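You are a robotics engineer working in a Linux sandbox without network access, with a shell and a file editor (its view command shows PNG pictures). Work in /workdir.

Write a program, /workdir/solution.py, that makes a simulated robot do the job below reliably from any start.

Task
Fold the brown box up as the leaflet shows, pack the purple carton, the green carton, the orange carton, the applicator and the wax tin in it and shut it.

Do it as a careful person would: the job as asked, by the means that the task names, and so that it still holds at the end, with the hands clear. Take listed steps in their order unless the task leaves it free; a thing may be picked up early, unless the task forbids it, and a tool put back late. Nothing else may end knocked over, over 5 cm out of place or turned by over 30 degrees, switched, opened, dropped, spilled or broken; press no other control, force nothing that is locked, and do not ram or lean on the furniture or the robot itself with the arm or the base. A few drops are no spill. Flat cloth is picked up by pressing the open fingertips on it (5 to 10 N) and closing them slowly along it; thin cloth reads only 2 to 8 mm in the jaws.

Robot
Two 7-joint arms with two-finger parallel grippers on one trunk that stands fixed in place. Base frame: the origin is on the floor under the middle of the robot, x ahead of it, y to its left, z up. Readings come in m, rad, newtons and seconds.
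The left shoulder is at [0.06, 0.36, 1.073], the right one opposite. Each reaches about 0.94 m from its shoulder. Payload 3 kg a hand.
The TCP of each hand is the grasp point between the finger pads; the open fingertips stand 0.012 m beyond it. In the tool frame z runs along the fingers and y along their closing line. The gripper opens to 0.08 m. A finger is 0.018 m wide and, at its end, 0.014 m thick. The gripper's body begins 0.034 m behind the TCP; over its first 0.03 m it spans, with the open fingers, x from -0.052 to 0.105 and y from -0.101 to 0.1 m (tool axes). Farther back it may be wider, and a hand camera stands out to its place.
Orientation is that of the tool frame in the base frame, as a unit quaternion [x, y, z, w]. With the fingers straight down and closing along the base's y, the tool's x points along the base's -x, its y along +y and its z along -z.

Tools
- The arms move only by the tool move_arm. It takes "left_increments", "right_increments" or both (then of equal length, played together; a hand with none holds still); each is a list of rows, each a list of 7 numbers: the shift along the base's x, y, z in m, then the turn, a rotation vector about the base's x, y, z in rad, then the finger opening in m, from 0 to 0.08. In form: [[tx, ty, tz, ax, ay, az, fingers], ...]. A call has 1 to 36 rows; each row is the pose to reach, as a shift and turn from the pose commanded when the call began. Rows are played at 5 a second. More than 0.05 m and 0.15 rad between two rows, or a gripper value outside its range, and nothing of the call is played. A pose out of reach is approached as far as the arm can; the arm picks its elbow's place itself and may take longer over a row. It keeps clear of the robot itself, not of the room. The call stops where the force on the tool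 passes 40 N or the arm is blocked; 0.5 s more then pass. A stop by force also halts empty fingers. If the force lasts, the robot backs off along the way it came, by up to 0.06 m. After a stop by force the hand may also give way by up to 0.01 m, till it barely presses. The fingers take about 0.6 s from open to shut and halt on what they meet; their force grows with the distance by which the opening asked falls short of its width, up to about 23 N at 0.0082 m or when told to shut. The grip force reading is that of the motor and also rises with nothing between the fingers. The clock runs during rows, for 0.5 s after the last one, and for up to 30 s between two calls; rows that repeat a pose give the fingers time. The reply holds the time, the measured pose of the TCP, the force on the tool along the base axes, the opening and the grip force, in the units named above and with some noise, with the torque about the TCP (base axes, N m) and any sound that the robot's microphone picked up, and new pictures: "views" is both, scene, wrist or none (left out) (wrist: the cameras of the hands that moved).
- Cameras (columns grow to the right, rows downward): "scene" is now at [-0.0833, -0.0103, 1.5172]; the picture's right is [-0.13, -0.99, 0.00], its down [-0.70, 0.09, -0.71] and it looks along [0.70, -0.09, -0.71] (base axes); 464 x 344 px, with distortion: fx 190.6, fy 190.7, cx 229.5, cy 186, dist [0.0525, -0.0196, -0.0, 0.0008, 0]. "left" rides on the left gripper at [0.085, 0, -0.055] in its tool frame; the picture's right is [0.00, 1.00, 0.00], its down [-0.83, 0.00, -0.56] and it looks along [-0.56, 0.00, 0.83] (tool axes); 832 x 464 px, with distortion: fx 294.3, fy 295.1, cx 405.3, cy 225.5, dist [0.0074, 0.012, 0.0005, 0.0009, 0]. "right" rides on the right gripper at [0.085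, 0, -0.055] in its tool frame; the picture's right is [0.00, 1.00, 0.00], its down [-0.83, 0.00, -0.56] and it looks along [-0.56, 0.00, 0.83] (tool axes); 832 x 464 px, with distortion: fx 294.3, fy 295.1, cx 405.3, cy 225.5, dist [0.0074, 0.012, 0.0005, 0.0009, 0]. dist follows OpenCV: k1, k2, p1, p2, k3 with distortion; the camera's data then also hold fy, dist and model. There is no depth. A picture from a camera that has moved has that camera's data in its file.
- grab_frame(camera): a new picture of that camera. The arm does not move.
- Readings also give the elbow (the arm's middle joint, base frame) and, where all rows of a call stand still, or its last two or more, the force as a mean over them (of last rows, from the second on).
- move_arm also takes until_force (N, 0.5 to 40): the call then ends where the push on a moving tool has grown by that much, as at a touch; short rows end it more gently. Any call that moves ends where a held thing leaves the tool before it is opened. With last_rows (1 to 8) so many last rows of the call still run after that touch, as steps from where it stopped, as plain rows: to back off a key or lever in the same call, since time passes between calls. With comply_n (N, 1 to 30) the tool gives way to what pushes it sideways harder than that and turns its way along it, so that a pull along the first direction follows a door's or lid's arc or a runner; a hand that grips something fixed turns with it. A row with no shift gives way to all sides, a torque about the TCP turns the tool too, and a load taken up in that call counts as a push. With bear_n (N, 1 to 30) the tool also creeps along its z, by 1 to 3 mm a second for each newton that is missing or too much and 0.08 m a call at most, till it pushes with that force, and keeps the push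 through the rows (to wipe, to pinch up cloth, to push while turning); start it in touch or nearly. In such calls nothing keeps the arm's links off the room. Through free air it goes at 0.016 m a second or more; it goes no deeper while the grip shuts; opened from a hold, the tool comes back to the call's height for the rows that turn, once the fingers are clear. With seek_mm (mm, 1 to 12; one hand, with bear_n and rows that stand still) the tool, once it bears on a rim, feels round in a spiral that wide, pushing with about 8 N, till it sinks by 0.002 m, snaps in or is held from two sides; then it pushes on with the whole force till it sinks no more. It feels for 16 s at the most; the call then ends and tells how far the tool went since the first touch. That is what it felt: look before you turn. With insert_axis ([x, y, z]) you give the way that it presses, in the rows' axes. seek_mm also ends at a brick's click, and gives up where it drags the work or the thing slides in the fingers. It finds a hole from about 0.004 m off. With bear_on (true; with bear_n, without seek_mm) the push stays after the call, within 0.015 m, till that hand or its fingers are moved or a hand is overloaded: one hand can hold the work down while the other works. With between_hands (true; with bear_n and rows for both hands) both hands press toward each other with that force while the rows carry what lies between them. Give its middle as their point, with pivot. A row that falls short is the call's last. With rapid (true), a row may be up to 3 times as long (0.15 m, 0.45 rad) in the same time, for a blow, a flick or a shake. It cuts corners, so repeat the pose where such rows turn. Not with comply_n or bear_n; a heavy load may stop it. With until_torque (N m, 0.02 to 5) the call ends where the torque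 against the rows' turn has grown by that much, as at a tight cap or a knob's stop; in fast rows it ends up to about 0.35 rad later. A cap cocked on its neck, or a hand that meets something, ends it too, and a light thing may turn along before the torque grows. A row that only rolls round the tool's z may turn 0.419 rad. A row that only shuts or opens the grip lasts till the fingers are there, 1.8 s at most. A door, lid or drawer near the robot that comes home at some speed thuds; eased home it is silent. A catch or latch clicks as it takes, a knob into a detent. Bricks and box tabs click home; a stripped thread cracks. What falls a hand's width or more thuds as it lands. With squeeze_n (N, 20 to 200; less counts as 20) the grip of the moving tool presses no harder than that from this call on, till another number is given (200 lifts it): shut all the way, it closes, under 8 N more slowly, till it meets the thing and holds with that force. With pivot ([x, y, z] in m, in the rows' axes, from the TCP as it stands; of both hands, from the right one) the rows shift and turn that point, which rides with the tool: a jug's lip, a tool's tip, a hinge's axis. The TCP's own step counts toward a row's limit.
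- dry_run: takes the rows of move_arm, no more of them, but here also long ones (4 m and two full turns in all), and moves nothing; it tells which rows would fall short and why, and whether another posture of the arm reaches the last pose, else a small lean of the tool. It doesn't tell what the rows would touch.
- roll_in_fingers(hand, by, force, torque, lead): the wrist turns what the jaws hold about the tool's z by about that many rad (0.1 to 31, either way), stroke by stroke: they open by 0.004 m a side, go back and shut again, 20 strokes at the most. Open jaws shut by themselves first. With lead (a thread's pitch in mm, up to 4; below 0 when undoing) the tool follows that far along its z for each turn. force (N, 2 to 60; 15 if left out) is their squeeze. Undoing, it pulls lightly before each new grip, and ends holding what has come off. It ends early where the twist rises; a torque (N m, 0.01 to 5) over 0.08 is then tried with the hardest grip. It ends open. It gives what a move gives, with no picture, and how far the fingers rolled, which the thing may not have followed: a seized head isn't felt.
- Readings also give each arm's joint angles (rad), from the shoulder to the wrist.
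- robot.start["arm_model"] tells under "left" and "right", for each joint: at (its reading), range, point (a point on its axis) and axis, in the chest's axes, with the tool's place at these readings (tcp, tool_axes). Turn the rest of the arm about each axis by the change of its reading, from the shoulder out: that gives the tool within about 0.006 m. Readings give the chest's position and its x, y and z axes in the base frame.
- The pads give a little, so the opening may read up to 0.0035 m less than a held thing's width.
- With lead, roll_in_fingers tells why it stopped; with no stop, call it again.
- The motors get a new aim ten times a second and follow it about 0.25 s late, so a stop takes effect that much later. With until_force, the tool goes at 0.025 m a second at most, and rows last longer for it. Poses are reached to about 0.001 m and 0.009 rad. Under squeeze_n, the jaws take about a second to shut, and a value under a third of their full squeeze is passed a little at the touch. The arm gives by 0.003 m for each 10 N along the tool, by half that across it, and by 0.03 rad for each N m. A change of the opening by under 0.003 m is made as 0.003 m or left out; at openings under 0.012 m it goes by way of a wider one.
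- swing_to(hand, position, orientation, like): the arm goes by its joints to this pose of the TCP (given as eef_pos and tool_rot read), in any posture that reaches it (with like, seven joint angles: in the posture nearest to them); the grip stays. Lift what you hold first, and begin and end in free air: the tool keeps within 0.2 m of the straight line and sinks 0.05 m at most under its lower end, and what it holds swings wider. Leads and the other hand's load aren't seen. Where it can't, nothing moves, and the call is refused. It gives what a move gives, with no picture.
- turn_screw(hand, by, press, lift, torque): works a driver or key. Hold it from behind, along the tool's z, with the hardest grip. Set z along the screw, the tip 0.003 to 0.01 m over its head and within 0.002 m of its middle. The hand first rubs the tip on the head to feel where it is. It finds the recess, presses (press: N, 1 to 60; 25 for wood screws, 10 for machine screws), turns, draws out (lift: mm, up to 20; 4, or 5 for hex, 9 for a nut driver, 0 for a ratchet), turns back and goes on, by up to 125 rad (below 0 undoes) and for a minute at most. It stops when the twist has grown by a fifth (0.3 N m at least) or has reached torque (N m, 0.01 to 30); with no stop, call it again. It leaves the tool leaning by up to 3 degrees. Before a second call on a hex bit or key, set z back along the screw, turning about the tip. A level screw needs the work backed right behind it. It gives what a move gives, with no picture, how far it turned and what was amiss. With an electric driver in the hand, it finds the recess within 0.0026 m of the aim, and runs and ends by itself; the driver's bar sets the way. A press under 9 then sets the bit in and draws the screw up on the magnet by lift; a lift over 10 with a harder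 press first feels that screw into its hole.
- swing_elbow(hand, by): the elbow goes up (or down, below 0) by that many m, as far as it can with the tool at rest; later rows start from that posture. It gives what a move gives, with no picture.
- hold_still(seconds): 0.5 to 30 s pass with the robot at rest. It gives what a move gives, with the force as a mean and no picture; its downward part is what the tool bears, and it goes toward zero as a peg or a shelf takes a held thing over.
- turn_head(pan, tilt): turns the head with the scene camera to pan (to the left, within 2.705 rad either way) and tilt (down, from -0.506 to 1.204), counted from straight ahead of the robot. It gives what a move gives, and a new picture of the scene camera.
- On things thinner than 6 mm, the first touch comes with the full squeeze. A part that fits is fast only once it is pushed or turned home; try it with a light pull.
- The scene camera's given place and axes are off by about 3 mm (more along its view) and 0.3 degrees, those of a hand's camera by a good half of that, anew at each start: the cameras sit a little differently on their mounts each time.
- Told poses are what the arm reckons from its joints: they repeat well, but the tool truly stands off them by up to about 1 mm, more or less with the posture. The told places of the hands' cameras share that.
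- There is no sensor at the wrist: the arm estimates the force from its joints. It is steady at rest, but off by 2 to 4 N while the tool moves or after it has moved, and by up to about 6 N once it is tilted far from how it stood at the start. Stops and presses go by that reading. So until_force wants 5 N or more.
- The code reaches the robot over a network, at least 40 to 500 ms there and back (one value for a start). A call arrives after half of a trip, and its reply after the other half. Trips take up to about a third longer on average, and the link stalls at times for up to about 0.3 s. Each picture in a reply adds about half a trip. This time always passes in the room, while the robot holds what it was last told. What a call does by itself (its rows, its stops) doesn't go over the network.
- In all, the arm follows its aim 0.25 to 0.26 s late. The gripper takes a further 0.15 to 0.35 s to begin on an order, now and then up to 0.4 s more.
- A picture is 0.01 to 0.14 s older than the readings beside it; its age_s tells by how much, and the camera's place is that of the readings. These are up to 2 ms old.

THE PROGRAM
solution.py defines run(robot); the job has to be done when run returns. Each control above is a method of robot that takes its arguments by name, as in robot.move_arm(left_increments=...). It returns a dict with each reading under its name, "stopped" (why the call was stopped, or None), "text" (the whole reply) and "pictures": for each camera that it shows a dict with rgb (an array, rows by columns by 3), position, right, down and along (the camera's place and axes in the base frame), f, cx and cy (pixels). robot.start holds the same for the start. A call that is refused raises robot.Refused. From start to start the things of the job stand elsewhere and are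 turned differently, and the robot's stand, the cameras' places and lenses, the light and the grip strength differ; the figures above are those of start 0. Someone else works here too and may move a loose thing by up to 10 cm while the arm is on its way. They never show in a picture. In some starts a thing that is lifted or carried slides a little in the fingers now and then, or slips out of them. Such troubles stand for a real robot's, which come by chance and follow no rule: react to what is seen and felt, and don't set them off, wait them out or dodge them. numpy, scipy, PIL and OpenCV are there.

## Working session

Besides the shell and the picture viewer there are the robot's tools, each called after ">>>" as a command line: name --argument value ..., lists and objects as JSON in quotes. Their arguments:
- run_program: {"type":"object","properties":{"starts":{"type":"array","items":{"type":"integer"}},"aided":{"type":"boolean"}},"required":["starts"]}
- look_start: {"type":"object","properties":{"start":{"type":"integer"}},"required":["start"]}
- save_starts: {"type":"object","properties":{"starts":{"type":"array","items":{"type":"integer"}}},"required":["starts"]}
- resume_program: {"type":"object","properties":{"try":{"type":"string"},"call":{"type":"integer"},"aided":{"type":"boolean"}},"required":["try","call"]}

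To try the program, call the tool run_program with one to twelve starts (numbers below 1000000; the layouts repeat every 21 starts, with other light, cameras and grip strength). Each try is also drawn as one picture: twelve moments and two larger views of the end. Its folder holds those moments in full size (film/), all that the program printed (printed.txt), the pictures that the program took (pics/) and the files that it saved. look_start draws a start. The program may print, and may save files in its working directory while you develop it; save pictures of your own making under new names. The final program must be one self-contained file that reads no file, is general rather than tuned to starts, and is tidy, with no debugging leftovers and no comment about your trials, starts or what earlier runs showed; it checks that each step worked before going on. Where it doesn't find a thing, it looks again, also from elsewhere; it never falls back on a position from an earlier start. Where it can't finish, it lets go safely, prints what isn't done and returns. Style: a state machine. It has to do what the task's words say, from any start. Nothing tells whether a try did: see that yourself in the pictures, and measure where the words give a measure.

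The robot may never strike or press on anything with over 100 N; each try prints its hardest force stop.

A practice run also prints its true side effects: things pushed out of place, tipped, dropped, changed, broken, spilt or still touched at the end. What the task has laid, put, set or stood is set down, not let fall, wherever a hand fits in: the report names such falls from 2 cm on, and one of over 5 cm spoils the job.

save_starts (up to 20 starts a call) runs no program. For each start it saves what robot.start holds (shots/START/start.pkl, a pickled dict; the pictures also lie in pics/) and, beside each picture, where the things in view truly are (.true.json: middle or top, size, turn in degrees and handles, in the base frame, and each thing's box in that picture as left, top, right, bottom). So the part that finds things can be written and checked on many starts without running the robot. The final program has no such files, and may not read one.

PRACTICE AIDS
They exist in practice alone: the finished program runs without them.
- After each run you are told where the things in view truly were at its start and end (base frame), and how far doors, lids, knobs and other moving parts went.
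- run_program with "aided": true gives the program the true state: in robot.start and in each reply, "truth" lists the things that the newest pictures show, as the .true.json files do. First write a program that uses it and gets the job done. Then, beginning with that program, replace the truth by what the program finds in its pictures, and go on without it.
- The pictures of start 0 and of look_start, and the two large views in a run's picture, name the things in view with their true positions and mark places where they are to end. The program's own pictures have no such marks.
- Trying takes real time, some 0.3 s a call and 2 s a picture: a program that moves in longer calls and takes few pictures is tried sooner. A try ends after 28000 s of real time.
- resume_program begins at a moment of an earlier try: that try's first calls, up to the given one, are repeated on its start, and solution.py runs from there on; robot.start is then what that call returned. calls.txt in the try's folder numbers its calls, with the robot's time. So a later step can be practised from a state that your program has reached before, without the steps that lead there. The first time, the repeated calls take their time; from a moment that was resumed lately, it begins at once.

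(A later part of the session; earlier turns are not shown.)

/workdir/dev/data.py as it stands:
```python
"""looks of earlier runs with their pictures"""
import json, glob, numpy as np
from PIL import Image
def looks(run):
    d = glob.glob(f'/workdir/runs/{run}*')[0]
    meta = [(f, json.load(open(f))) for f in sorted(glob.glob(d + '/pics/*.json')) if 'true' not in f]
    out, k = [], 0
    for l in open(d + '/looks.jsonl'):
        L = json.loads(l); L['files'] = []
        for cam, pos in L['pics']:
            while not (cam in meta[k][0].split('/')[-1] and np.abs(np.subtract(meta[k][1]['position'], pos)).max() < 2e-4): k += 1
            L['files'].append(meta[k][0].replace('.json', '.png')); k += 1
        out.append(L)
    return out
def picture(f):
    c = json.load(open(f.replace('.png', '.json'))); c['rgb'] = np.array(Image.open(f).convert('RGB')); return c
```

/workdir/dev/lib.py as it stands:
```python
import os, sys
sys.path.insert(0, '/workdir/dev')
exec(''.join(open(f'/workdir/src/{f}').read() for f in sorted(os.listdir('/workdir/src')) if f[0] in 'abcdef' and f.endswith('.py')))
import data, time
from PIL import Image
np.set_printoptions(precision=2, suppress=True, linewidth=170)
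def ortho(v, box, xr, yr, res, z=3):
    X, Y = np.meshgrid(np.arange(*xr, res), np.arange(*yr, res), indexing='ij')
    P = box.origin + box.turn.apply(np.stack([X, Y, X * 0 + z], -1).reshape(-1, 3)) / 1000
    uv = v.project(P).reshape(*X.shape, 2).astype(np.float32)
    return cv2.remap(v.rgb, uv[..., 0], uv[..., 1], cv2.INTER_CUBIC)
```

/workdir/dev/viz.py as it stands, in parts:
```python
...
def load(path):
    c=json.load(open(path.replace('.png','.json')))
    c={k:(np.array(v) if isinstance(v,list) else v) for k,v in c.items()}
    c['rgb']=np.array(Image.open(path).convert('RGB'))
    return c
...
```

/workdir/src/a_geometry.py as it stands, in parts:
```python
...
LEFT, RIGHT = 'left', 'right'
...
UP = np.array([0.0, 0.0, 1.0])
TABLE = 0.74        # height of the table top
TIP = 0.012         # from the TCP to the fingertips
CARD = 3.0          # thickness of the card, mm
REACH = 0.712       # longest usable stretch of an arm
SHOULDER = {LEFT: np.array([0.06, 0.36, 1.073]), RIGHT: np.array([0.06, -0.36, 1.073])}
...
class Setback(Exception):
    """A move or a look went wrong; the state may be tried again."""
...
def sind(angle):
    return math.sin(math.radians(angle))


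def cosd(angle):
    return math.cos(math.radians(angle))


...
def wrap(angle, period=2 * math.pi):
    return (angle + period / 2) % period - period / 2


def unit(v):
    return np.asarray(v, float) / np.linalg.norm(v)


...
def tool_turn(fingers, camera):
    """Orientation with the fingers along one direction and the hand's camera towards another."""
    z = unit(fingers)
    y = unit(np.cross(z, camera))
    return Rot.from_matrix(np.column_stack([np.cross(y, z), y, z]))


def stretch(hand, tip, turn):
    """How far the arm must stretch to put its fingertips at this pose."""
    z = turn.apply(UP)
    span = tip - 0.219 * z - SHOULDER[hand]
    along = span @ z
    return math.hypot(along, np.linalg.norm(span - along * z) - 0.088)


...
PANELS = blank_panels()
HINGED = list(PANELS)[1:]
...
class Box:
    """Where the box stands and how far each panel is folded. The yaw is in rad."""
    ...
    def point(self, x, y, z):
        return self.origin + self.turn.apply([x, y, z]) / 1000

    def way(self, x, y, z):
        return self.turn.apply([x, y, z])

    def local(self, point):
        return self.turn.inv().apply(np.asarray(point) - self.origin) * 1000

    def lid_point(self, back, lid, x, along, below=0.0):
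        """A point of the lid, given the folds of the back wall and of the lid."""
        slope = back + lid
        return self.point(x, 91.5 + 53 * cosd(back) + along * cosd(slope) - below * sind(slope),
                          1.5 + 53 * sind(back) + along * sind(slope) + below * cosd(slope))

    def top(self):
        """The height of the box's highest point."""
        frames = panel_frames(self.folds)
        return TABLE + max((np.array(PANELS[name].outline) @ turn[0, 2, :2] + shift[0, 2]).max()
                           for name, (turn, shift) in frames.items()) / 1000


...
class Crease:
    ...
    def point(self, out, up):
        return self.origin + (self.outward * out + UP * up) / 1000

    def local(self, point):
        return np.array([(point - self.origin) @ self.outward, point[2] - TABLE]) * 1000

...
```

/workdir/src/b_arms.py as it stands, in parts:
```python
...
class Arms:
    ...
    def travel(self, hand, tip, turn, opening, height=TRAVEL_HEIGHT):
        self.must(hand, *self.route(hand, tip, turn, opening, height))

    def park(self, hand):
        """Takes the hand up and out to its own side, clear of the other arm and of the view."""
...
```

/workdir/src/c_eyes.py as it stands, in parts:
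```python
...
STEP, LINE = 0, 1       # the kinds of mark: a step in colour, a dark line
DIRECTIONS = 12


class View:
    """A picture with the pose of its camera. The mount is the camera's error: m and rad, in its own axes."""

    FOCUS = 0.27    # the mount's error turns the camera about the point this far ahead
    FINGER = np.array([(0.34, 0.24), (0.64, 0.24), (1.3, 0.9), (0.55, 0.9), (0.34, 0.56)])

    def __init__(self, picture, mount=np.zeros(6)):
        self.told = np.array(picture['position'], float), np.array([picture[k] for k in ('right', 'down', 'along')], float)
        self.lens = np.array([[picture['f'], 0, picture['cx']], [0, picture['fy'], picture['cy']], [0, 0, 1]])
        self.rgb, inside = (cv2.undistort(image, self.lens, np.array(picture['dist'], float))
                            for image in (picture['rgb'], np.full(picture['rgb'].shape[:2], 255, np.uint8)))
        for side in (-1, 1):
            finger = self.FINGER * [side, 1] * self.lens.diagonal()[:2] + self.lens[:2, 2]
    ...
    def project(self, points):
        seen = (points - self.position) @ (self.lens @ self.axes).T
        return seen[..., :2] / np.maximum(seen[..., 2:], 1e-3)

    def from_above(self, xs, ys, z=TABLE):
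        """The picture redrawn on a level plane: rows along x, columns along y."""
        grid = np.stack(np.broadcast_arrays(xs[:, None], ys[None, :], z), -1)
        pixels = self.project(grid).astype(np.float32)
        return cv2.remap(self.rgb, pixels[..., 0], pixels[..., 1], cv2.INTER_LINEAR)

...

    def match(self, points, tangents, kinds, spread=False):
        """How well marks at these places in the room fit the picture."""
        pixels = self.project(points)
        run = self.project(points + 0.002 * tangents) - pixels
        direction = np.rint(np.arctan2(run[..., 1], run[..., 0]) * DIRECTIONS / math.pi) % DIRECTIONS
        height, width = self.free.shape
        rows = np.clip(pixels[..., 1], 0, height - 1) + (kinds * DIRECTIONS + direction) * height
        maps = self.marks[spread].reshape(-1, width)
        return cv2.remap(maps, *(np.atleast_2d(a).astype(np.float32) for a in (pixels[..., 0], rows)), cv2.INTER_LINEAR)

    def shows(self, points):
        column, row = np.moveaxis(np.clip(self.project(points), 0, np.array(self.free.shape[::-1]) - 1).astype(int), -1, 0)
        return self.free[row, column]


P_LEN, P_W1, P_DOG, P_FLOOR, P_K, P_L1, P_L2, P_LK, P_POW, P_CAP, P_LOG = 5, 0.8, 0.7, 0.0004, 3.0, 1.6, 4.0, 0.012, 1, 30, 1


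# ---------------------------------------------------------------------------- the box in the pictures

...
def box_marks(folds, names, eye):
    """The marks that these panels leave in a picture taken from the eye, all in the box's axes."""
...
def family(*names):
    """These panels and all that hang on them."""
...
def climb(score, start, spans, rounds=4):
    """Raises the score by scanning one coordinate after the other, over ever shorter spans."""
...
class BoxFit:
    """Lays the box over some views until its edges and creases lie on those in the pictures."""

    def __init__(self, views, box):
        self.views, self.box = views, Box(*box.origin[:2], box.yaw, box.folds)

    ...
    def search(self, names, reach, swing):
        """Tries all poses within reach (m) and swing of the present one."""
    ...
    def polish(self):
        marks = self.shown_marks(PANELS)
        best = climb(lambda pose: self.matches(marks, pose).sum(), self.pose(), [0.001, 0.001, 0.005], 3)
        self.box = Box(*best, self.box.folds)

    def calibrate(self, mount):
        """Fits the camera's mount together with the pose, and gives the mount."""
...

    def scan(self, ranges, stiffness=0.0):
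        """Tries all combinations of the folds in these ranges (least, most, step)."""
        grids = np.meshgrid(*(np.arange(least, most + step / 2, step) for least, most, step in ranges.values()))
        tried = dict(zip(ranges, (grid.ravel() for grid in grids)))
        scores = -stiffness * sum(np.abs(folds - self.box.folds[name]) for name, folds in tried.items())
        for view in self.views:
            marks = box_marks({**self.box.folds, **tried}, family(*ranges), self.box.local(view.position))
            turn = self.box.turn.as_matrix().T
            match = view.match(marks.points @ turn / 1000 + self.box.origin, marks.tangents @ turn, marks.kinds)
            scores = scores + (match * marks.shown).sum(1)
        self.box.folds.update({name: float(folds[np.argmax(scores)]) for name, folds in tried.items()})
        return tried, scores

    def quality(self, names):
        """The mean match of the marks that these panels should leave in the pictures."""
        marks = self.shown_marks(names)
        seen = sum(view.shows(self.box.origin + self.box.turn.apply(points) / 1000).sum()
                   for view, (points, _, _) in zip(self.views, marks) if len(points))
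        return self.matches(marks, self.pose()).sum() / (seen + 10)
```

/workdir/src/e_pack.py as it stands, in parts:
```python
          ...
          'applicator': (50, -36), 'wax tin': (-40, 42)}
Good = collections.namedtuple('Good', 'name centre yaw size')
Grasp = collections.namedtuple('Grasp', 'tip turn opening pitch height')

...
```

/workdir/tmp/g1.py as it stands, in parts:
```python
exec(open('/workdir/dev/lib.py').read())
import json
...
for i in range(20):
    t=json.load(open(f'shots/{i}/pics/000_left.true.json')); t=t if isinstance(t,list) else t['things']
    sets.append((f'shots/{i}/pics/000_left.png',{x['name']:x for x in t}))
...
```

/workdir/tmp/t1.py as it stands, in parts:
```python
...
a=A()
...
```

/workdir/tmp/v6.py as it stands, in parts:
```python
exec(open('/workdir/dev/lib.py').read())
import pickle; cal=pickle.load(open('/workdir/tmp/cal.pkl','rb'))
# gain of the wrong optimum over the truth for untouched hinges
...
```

View /workdir/tmp/a.png

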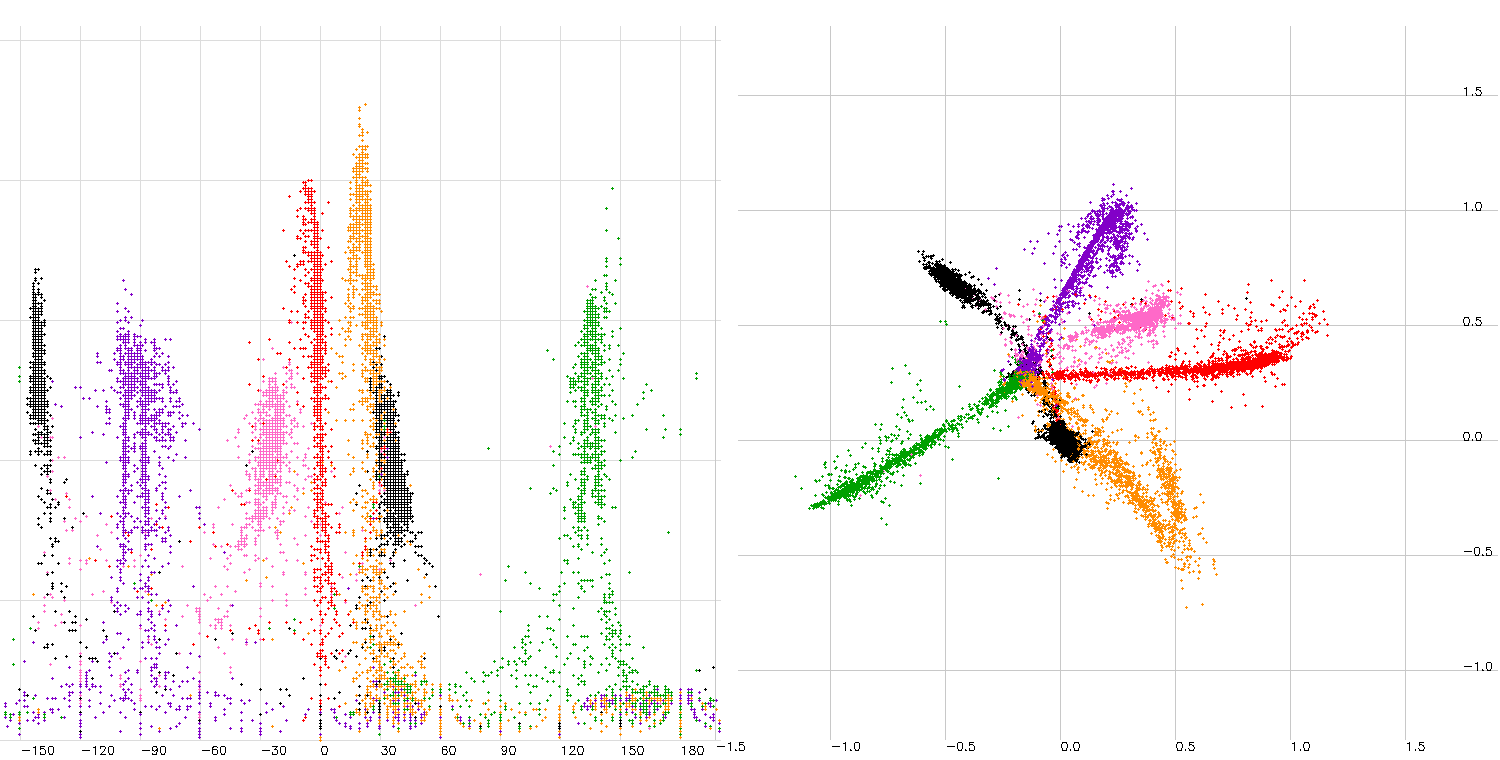

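```bash
cd /workdir; python3 - <<'E'
import sys; sys.path.insert(0,'/workdir/dev'); import data
from PIL import Image
L=data.looks('071_start0'); fs=L[84]['files']+L[69]['files']+L[73]['files']
M=Image.new('RGB',(832*2,800))
for i,f in enumerate(fs): M.paste(Image.open(f).crop((0,0,832,400)),(i%2*832,i//2*400))
M.save('/workdir/tmp/a.png')
E
grep -A28 "raise_back" runs/071_start5/log.txt | tail -3; sed -n '/raise_back/,$p' runs/071_start5/log.txt | grep -v " box (" | cut -c1-170 | tail -32
```

```text
 1513    moved applicator [0.804, 0.035, 0.784] -> [0.612, -0.122, 0.815] -89.0 3
 1514    moved applicator [0.612, -0.122, 0.815] -> [0.612, -0.122, 0.756] -89.0 2
 1516    moved applicator [0.612, -0.122, 0.756] -> [0.613, -0.122, 0.751] -89.0 2
 1700 shut_lid call 745
 1706    moved purple carton [0.687, -0.26, 0.756] -> [0.69, -0.265, 0.756] -89.0 0
 1706    moved green carton [0.589, -0.331, 0.752] -> [0.593, -0.335, 0.752] -89.0 0
 1706    moved orange carton [0.637, -0.262, 0.753] -> [0.641, -0.267, 0.753] -89.0 0
 1706    moved applicator [0.585, -0.257, 0.754] -> [0.588, -0.261, 0.754] -89.0 0
 1706    moved wax tin [0.676, -0.331, 0.753] -> [0.68, -0.335, 0.753] -150.0 0
 1706    STOP stopped in row 3 (left hand): the force on the tool passed its limit at 46 
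 1706    lost SETBACK the left hand did not arrive (stopped in row 3 (left hand): the force on the tool passed its limit at 46 N (the readings are from after the stop); t
 1734 shut_lid call 760
 1741    moved purple carton [0.692, -0.265, 0.756] -> [0.696, -0.27, 0.756] -89.0 0
 1741    moved green carton [0.593, -0.335, 0.752] -> [0.598, -0.341, 0.752] -89.0 0
 1741    moved orange carton [0.642, -0.267, 0.753] -> [0.646, -0.272, 0.753] -89.0 0
 1741    moved applicator [0.589, -0.261, 0.754] -> [0.594, -0.266, 0.754] -89.0 0
 1741    moved wax tin [0.681, -0.335, 0.753] -> [0.686, -0.341, 0.753] -150.0 0
 1741    STOP stopped in row 3 (left hand): the force on the tool passed its limit at 44 
 1741    lost SETBACK the left hand did not arrive (stopped in row 3 (left hand): the force on the tool passed its limit at 44 N (the readings are from after the stop); t
 1769 shut_lid call 775
 1779    moved purple carton [0.7, -0.272, 0.756] -> [0.697, -0.27, 0.756] -89.0 0
 1779    moved green carton [0.602, -0.342, 0.752] -> [0.599, -0.34, 0.752] -89.0 0
 1779    moved orange carton [0.65, -0.274, 0.753] -> [0.647, -0.272, 0.753] -89.0 0
 1779    moved applicator [0.598, -0.267, 0.754] -> [0.595, -0.266, 0.754] -89.0 0
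 1780    STOP stopped in row 1 (left hand): the force on the tool passed its limit at 40 
 1793    moved purple carton [0.699, -0.271, 0.756] -> [0.709, -0.275, 0.756] -91.0 0
 1793    moved green carton [0.6, -0.341, 0.752] -> [0.608, -0.342, 0.752] -91.0 0
 1793    moved orange carton [0.649, -0.273, 0.753] -> [0.659, -0.275, 0.753] -91.0 0
 1793    moved applicator [0.596, -0.266, 0.754] -> [0.607, -0.268, 0.754] -91.0 0
 1793    moved wax tin [0.688, -0.341, 0.753] -> [0.696, -0.345, 0.753] -152.0 0
 1798    ready (0.657,-0.305,-1.4) WT=54 BW=0 0 [ 2. -0.  2.] [-1.  0.  0.]
 1801    squeezed (0.657,-0.305,-1.4)  0 [1. 0. 2.] [-2.  0.  1.]
 1804    down (0.657,-0.305,-1.4)  0 [2. 1. 3.] [-1. -1.  2.]
 1806    let go (0.657,-0.305,-1.4)  0 [-0.  1.  0.] [-0.  1.  1.]
 1812    home (0.657,-0.305,-1.4)  0 [ 2. -1.  2.] [1. 0. 2.]
```

View /workdir/tmp/a.png

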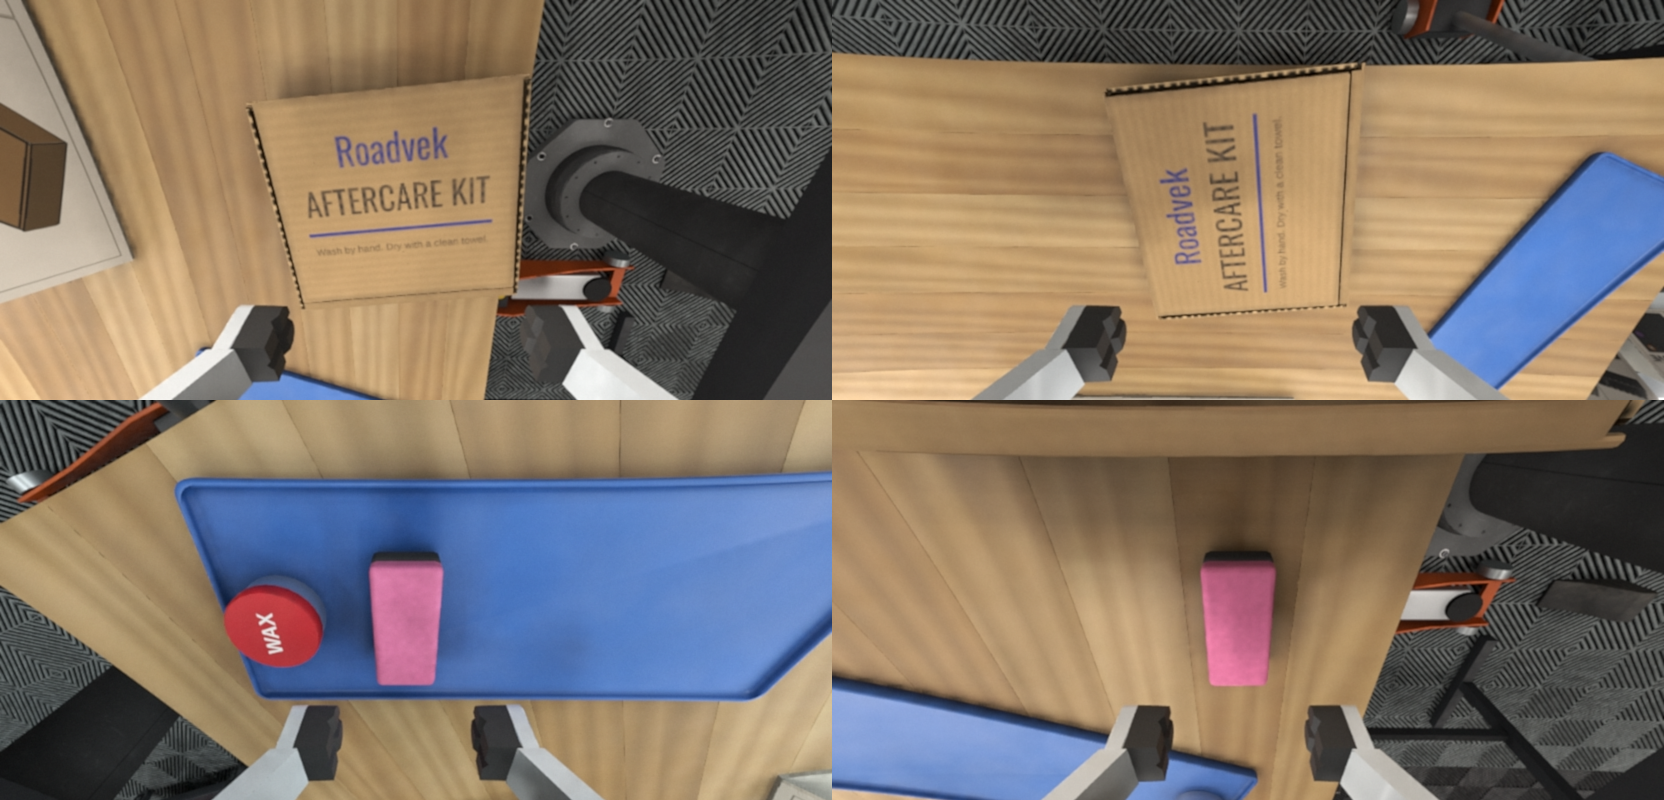

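```bash
cd /workdir; python3 - <<'E'
s=open('src/c_eyes.py').read()
a=s.index('    def from_above'); b=s.index('    def match(')
s=s[:a]+'''    def from_above(self, image, xs, ys):
        """An image of this view redrawn on the table top: rows along x, columns along y."""
        pixels = self.project(np.stack(np.broadcast_arrays(xs[:, None], ys[None, :], TABLE), -1)).astype(np.float32)
        return cv2.remap(image.astype(np.uint8), pixels[..., 0], pixels[..., 1], cv2.INTER_NEAREST) > 0

    def spot(self, pixel, z):
        """The point at this height that a pixel shows."""
        ray = np.linalg.solve(self.lens @ self.axes, [*pixel, 1])
        return self.position + ray * (z - self.position[2]) / min(ray[2], -1e-3)

    @functools.cached_property
    def brown(self):
        """The pixels that show wood or card."""
        hue, saturation, value = cv2.split(cv2.cvtColor(cv2.blur(self.rgb, (5, 5)), cv2.COLOR_RGB2HSV))
        brown = self.free & (hue > 5) & (hue < 30) & (saturation > 35) & (value > 50)
        return next((mask for mask in (brown & (value < 245), brown) if mask.sum() > 5000), self.free)

    @functools.cached_property
    def colours(self):
        """The hue and the depth of each pixel's colour. The wood tells the colour of the light."""
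        log = np.log(cv2.GaussianBlur(self.rgb, (3, 3), 0) + np.float32(8))
        chroma = log[..., [0, 2]] - log[..., [1]]
        red, blue = cv2.split(chroma - np.median(chroma[self.brown], 0) + np.float32(self.WOOD))
        return np.degrees(np.arctan2(blue, red)), np.hypot(red, blue)

    def painted(self, name):
        """The pixels that have the colour of this thing."""
        (hue, depth), (least, most, palest) = self.colours, COLOURS[name]
        return ((hue - least) % 360 < most - least) & (depth > palest) & self.free

    @functools.cached_property
    def marks(self):
        """How much each pixel looks like a mark, by kind and direction: sharp maps and spread ones."""
        log = np.log(self.rgb.astype(np.float32) + 12)
        sharp, spread = np.zeros((2, 2, DIRECTIONS, *self.free.shape), np.float32)
        x, y = np.meshgrid(np.arange(-12, 13), np.arange(-12, 13))
        for k in range(DIRECTIONS):
            c, s = cosd(180 * k / DIRECTIONS), sind(180 * k / DIRECTIONS)
            along, across = x * c + y * s, y * c - x * s
            steps = cv2.filter2D(log, -1, across * (bell(across, 0.8, along) / 0.64 - bell(across, 2.2, along) / 6.9))
            usual = steps[::3, ::3][self.brown[::3, ::3]]
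            size = np.linalg.norm(usual, axis=1)
            noise = np.linalg.cholesky(np.cov(usual[size <= np.percentile(size, 90)].T) + np.eye(3) * 0.0004 ** 2)
            step = (cv2.transform(steps, np.linalg.inv(noise)) ** 2).sum(2) / 9
            darker = cv2.filter2D(log[..., 1], -1, bell(across, 4, along) - bell(across, 1.6, along))
            for kind, strength in ((STEP, step), (LINE, (np.maximum(darker, 0) / 0.012) ** 2)):
                mark = np.log1p(np.minimum(strength, 30))
                sharp[kind, k] = (mark - cv2.filter2D(mark, -1, bell(across, 4.5, along, 2))) * self.free
                wide = cv2.dilate(sharp[kind, k], np.ones((5, 5)))
                spread[kind, k] = (wide - cv2.blur(wide, (25, 25))) * self.free
        return sharp, spread

'''+s[b:]
s=s.replace('''DIRECTIONS = 12

''','''DIRECTIONS = 12
COLOURS = {             # range of hue and least depth of colour
    'wax tin': (-15, 13, 0.4), 'applicator': (13, 42, 0.25), 'purple carton': (42, 92, 0.25),
    'tray': (100, 160, 0.3), 'towel': (160, 205, 0.3), 'green carton': (190, 250, 0.25),
    'orange carton': (-65, -15, 0.52), 'wood': (-100, -45, 0.14),
}


def bell(across, width, along, length=5):
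    weights = np.exp(-0.5 * (across / width) ** 2 - 0.5 * (along / length) ** 2).astype(np.float32)
    return weights / weights.sum()

''')
s=s.replace('''    FINGER = np''','''    WOOD = (0.13, -0.29)    # the logarithms of the wood's red and blue over its green, in white light
    FINGER = np''')
a=s.index('P_LEN, P_W1'); b=s.index('# ---------------------------------------------------------------------------- the box in the pictures')
s=s[:a]+s[b:]
a=s.index('    def scan(self'); b=s.index('    def quality')
s=s[:a]+'''    def scan(self, name, stiffness):
        """Tries all folds of one panel. Each degree away from the present one costs the stiffness."""
        folds = np.append(np.arange(-8, 125, 1.0), self.box.folds[name])
        scores = -stiffness * np.minimum(np.abs(folds - folds[-1]), 30)
        turn = self.box.turn.as_matrix().T
        for view in self.views:
            marks = box_marks({**self.box.folds, name: folds}, family(name), self.box.local(view.position))
            match = view.match(marks.points @ turn / 1000 + self.box.origin, marks.tangents @ turn, marks.kinds)
            scores = scores + (match * marks.shown).sum(1)
        self.box.folds[name] = float(folds[np.argmax(scores)])

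    def track(self, moved):
        """Finds the box near where it was, with these panels folded anyhow. Tells whether it did."""
        still = [name for name in PANELS if name not in family(*moved)]
        for reach, swing in ((0.048, 12), (0.16, 42)):
            self.search(still, reach, swing)
            if self.quality(still) > self.FAIR:
                for names in (moved, HINGED, moved):
                    for name in names:
                        self.scan(name, 0.03 if name in moved else 1.0)
                    self.polish()
                return self.quality(PANELS) > self.FAIR and (not moved or self.quality(family(*moved)) > self.FAIR)
        return False

'''+s[b:]
s=s.replace('''    def __init__(self, views, box):''','''    FAIR = 0.45     # the least quality of a fit that is believed

    def __init__(self, views, box):''')
s+='''

# ---------------------------------------------------------------------------- the goods in the pictures

GOODS = {'purple carton': (75, 28, 26), 'green carton': (70, 40, 18), 'orange carton': (80, 26, 20),
         'applicator': (70, 32, 22), 'wax tin': (45, 45, 20)}
TIN = 'wax tin'
Good = collections.namedtuple('Good', 'name foot yaw size')     # the foot is the middle of its underside


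def good_corners(name, size):
    """The corners of a good from its foot, mm. Of the tin only the red lid counts."""
    if name == TIN:
        return np.array([(cosd(a) / 2, sind(a) / 2, z) for a in range(0, 360, 15) for z in (0.65, 1)]) * size
    return np.array([(x, y, z) for x in (-0.5, 0.5) for y in (-0.5, 0.5) for z in (0, 1)]) * size


class GoodFit:
    """Lays a good over some views until its outline holds most of its colour and of its label."""

    def __init__(self, views, name):
        self.views, self.name = views, name
        self.own = [view.painted(name) for view in views]
        self.weights = []
        for view, own in zip(views, self.own):
            other = functools.reduce(np.logical_or, map(view.painted, GOODS))
            cases = [own, ~view.free, other, view.colours[1] < 0.17]
            self.weights.append(np.select(cases, [1, 0, -0.3, 0.5], -1).astype(np.float32))

    def blotches(self):
        """Where patches of the good's colour lie."""
        found = []
        for view, own in zip(self.views, self.own):
            _, _, stats, middles = cv2.connectedComponentsWithStats(cv2.erode(own.astype(np.uint8), np.ones((2, 2))))
            for k in 1 + np.argsort(-stats[1:, cv2.CC_STAT_AREA])[:4]:
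                spot = view.spot(middles[k], TABLE + 0.02)
                if stats[k, cv2.CC_STAT_AREA] > 25 and all(np.linalg.norm(spot - other) > 0.03 for other in found):
                    found.append(spot)
        return found

    def cover(self, corners):
        """The weights within the outline in each view, and how many pixels of it are in sight."""
        found = np.zeros((len(self.views), 2))
        for k, (view, weights) in enumerate(zip(self.views, self.weights)):
            pixels = np.clip(view.project(corners), -999, 1999)
            (left, top), (right, bottom) = np.maximum([pixels.min(0), pixels.max(0) + 2], 0).astype(int)
            patch = weights[top:bottom, left:right]
            if patch.size:
                hull = cv2.convexHull(np.int32((pixels - [left, top]) * 16))
                inside = patch[cv2.fillConvexPoly(np.zeros(patch.shape, np.uint8), hull, 1, shift=4) > 0]
                found[k] = inside.sum(), np.count_nonzero(inside)
        return found

    def find(self, spots, floor_at):
        """The good that fits best near one of the spots, upright or on its side, or None."""
        length, width, height = GOODS[self.name]
        tin, tries = self.name == TIN, []
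        for size, trust in [((length, width, height), 1.0)] + [((length, height, width), 0.93)] * (width - height > 3 and not tin):
            corners = good_corners(self.name, size) / 1000
            for spot in spots:

                def cover(pose, corners=corners, z=floor_at(spot)):
                    c, s = cosd(pose[2]), sind(pose[2])
                    return self.cover(corners @ [[c, s, 0], [-s, c, 0], [0, 0, 1]] + [*pose[:2], z])

                def score(pose, cover=cover, trust=trust):
                    return cover(pose)[:, 0].sum() * trust

                for yaw in (0,) if tin else (0, 45, 90, 135):
                    pose = climb(score, [*spot[:2], yaw], [0.025, 0.025, 30], 1)
                    tries.append((score(pose), pose, size, score, cover))
        best, most = None, 0
        for _, pose, size, score, cover in sorted(tries, key=lambda found: -found[0])[:4]:
            pose = climb(score, pose, [0.012, 0.012, 16], 5)
            weight, seen = cover(pose).T
            if score(pose) > most and ((weight > 0.45 * seen) & (seen > 200)).any():
                best, most = Good(self.name, np.array([*pose[:2], floor_at(pose)]), pose[2], size), score(pose)
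        return best


# ---------------------------------------------------------------------------- looking

Room = collections.namedtuple('Room', 'edge tray towel')


def largest_patch(mask):
    mask = cv2.morphologyEx(mask.astype(np.uint8), cv2.MORPH_OPEN, np.ones((3, 3)))
    count, labels, stats, _ = cv2.connectedComponentsWithStats(mask)
    return labels == 1 + np.argmax(stats[1:, cv2.CC_STAT_AREA]) if count > 1 else mask > 0


def measure_room(views):
    """The table's near edge and the points that the tray and the towel cover."""
    xs, ys = np.arange(0.44, 1.0, 0.002), np.arange(-0.95, 0.45, 0.002)
    grid = np.stack(np.meshgrid(xs, ys, indexing='ij'), -1)
    tray = towel = np.zeros(grid.shape[:2], bool)
    edges = []
    for view in views:
        tray = tray | largest_patch(view.from_above(view.painted('tray'), xs, ys) & (ys > -0.25))
        towel = towel | largest_patch(view.from_above(view.painted('towel'), xs, ys) & (ys < -0.35))
        wood = view.from_above(view.painted('wood'), xs, ys).astype(np.uint8)
        first = cv2.morphologyEx(wood, cv2.MORPH_OPEN, np.ones((7, 7))).argmax(0)
        in_sight = view.from_above(view.free, xs, ys)[first - 3, np.arange(len(ys))]
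        edges += list(xs[first[(first > 2) & in_sight & (xs[first] < view.position[0])]])
    if len(edges) < 50 or tray.sum() < 2000:
        raise Setback("the table's edge or the tray is not in sight")
    counts = np.convolve(np.histogram(edges, xs - 0.001)[0], np.ones(3), 'same')
    return Room(xs[np.argmax(counts)], grid[tray], grid[towel])


class Eyes:
    """Takes the wrist cameras where they see best and finds the box and the goods."""

    AHEAD = np.array([1.0, 0, 0])

    def __init__(self, arms):
        self.arms = arms
        self.mount = {LEFT: np.zeros(6), RIGHT: np.zeros(6)}
        self.room = None
        self.views = []     # the latest views of the box

    def view(self, hand):
        return View(self.arms.picture(hand), self.mount[hand])

    def view_from(self, hand, position, heading, slant=22):
        """Takes the hand's camera to a position, slanted from the vertical towards the heading."""
        turn = tool_turn(heading * sind(slant - 34) - UP * cosd(slant - 34), -heading)
        tip = position + turn.apply([-0.085, 0, 0.055 + TIP])
        while stretch(hand, tip, turn) > REACH - 0.015:
            tip += unit((SHOULDER[hand] - tip) * [1, 1, 0]) * 0.005
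        self.arms.travel(hand, tip, turn, 80, height=tip[2])
        return self.view(hand)

    def view_box(self, box, x, y, heading):
        position = box.point(x, y, 0)
        position[2] = max(TABLE + 0.25, box.top() + 0.14)
        return self.view_from(RIGHT, position, box.way(*heading, 0))

    def survey(self):
        """Finds the flat blank, fits the right camera's mount to it and measures the room."""
        wide = []
        for y in (-0.25, -0.05, -0.45):
            wide.append(self.view_from(RIGHT, np.array([0.6, y, TABLE + 0.33]), self.AHEAD))
            fit = BoxFit(wide, Box(0.7, -0.2, math.pi))
            fit.search(PANELS, 0.22, 42)
            if fit.quality(PANELS) > fit.FAIR:
                break
        else:
            raise Setback('the blank is not in sight')
        close = [self.view_box(fit.box, *place) for place in ((80, 60, (-1, 0)), (0, 60, (0, -1)), (-80, 60, (1, 0)))]
        close.append(self.view_from(RIGHT, np.array([0.6, fit.box.origin[1] - 0.33, TABLE + 0.3]), self.AHEAD))
        fit = BoxFit(close, fit.box)
        fit.search(PANELS, 0.012, 3)
        self.mount[RIGHT] = fit.calibrate(np.zeros(6))
        if fit.quality(PANELS) < 0.7:
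            self.mount[RIGHT] = np.zeros(6)
            raise Setback('the blank does not lie still')
        self.arms.park(RIGHT)
        left = self.view_from(LEFT, np.array([0.6, 0.08, TABLE + 0.3]), self.AHEAD, 30)
        self.room = measure_room([*wide, close[-1], left])
        return fit.box

    def look(self, box, focus, moved):
        """The box as it stands now. The views centre on the focus, a Y of the box."""
        self.arms.park(LEFT)
        for places in (((-70, 80, (0, -1)), (80, -40, (-1, 0))), ((60, 130, (0, -1)), (-80, 0, (1, 0)))):
            self.views = [self.view_box(box, x, focus + y, heading) for x, y, heading in places]
            fit = BoxFit(self.views, box)
            if fit.track(moved):
                return fit.box
        raise Setback('the box is not found')

    def find_good(self, name, views, box, near=None):
        tray = cv2.convexHull(np.float32(self.room.tray))

        def floor_at(spot):
            if cv2.pointPolygonTest(tray, (float(spot[0]), float(spot[1])), False) > 0:
                return TABLE + 0.004
            return TABLE + CARD / 1000 * box.holds([*spot[:2], TABLE])

        fit = GoodFit(views, name)
        spots = [spot for spot in fit.blotches() if self.room.edge < spot[0] < 1.0 and -0.6 < spot[1] < 0.36]
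        return fit.find([spot for spot in spots if near is None or np.linalg.norm(spot - near) < 0.07], floor_at)

    def find_goods(self, box):
        """All the goods, in the latest views of the box or else in new ones of the tray."""
        goods = {name: self.find_good(name, self.views, box) for name in GOODS}
        x, y = self.room.tray.mean(0)
        for position in ((x - 0.1, y), (x - 0.2, y - 0.15), (x - 0.15, y + 0.12), None):
            missing = [name for name, good in goods.items() if good is None]
            if not missing:
                return list(goods.values())
            if position is None:
                raise Setback(f'the {missing[0]} is not in sight')
            self.arms.park(RIGHT)
            view = self.view_from(LEFT, np.array([*position, TABLE + 0.28]), self.AHEAD, 22)
            goods.update({name: self.find_good(name, [view], box) for name in missing})
'''
open('src/c_eyes.py','w').write(s)
s=open('src/a_geometry.py').read()
s=s.replace('''    def lid_point(''','''    def holds(self, point):
        """Whether the point lies over the box's floor."""
        x, y, _ = self.local(point)
        return abs(x) < 100 and abs(y) < 88

    def lid_point(''')
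open('src/a_geometry.py','w').write(s)
s=open('src/e_pack.py').read()
a=s.index('GOODS = '); b=s.index('PLACES')
s=s[:a]+s[b:]
s=s.replace("Good = collections.namedtuple('Good', 'name centre yaw size')\n","")
open('src/e_pack.py','w').write(s)
E
cat > tmp/g2.py <<'E'
exec(open('/workdir/dev/lib.py').read())
import json,pickle; cal=pickle.load(open('/workdir/tmp/cal.pkl','rb'))
def rep(tag,E,views,box,T):
    out=tag; t=time.time()
    for n in GOODS:
        g=E.find_good(n,views,box)
        if g is None: out+=f' | {n[:3]} NONE' if n in T else ' | --'; continue
        if n not in T: out+=f' | {n[:3]} ?? {g.foot}'; continue
        e=(g.foot-T[n]['centre'])[:2]*1000; dy=0 if n==TIN else wrap(g.yaw-T[n]['yaw'],180)
        out+=f" | {e[0]:+.0f},{e[1]:+.0f},{dy:+.0f}{'S' if g.size!=GOODS[n] else ''}"
    print(out,f'{time.time()-t:.1f}s',flush=True)
if sys.argv[1]=='shots':
  for i in range(20):
    t=json.load(open(f'shots/{i}/pics/000_left.true.json')); t=t if isinstance(t,list) else t['things']
    V=[View(data.picture(f'shots/{i}/pics/000_{h}.png')) for h in ('left','right')]
    E=Eyes(None)
    try: E.room=measure_room(V)
    except Setback as e: print(i,e); continue
    r=E.room; rep(f'{i} edge {r.edge:.3f} tray {len(r.tray)} {r.tray.min(0)} {r.tray.max(0)} towel {len(r.towel)} {r.towel[:,1].max(initial=-1):.3f}',E,V[:1],Box(.7,-.4,0),{x['name']:x for x in t})
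else:
  run=sys.argv[1]; L=data.looks(run); m=cal[run][0]; E=Eyes(None)
  E.room=measure_room([View(data.picture(f)) for f in L[0]['files']+L[1]['files'][3:5]]); r=E.room; print(r.edge,r.tray.min(0),r.tray.max(0),r.towel.max(0))
  for i,l in enumerate(L):
    if l['kind']=='box': box=Box(*l['true'])
    if l['t']<1340 or (l['kind']=='good' and L[i-1]['kind']=='good'): continue
    rep(f"{i} {l['kind']} {l.get('name','')[:3]}",E,[View(data.picture(f),m*('right' in f)) for f in l['files']],box,l['things'])
E
python3 tmp/g2.py shots > tmp/o0.txt 2>&1 & python3 tmp/g2.py 071_start0; wait; cat tmp/o0.txt
```

```text
0 the table's edge or the tray is not in sight
1 the table's edge or the tray is not in sight
2 the table's edge or the tray is not in sight
3 the table's edge or the tray is not in sight
4 the table's edge or the tray is not in sight
5 the table's edge or the tray is not in sight
6 the table's edge or the tray is not in sight
7 the table's edge or the tray is not in sight
8 edge 0.510 tray 6951 [0.65 0.16] [0.98 0.34] towel 4350 -0.528 | +0,-3,+2 | +2,-4,+3 | ora NONE | +2,-4,+7 | wax NONE 0.3s
9 the table's edge or the tray is not in sight
10 the table's edge or the tray is not in sight
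11 the table's edge or the tray is not in sight
12 the table's edge or the tray is not in sight
13 the table's edge or the tray is not in sight
14 the table's edge or the tray is not in sight
15 the table's edge or the tray is not in sight
16 the table's edge or the tray is not in sight
17 the table's edge or the tray is not in sight
18 edge 0.518 tray 8148 [0.54 0.04] [0.88 0.2 ] towel 6432 -0.630 | +2,-3,+1 | +5,-4,+1 | ora NONE | app NONE | wax NONE 0.3s
19 the table's edge or the tray is not in sightTraceback (most recent call last):
  File "/workdir/tmp/g2.py", line 22, in <module>
    E.room=measure_room([View(data.picture(f)) for f in L[0]['files']+L[1]['files'][3:5]]); r=E.room; print(r.edge,r.tray.min(0),r.tray.max(0),r.towel.max(0))
           ~~~~~~~~~~~~^^^^^^^^^^^^^^^^^^^^^^^^^^^^^^^^^^^^^^^^^^^^^^^^^^^^^^^^^^^^^^^^^^^
  File "<string>", line 806, in measure_room
Setback: the table's edge or the tray is not in sight
```

```bash
cd /workdir; cat > tmp/g3.py <<'E'
exec(open('/workdir/dev/lib.py').read())
L=data.looks('071_start0')
fs=[L[0]['files'][0],L[1]['files'][4],'shots/8/pics/000_left.png','shots/18/pics/000_left.png']
PAL={'wax tin':(255,0,0),'applicator':(255,120,200),'purple carton':(130,0,200),'tray':(0,0,255),'towel':(0,200,200),'green carton':(0,170,0),'orange carton':(255,140,0),'wood':(150,120,70)}
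rows=[]
for f in fs:
    v=View(data.picture(f)); im=np.zeros_like(v.rgb); im[v.colours[1]<.17]=200
    for n,c in PAL.items(): im[v.painted(n)]=c
    rows.append(np.hstack([v.rgb,im])[:380]); print(v.brown.sum())
Image.fromarray(np.vstack(rows)).resize((1330,1216)).save('tmp/a.png')
E
python3 tmp/g3.py
```

```text
260364
185232
144736
30575
```

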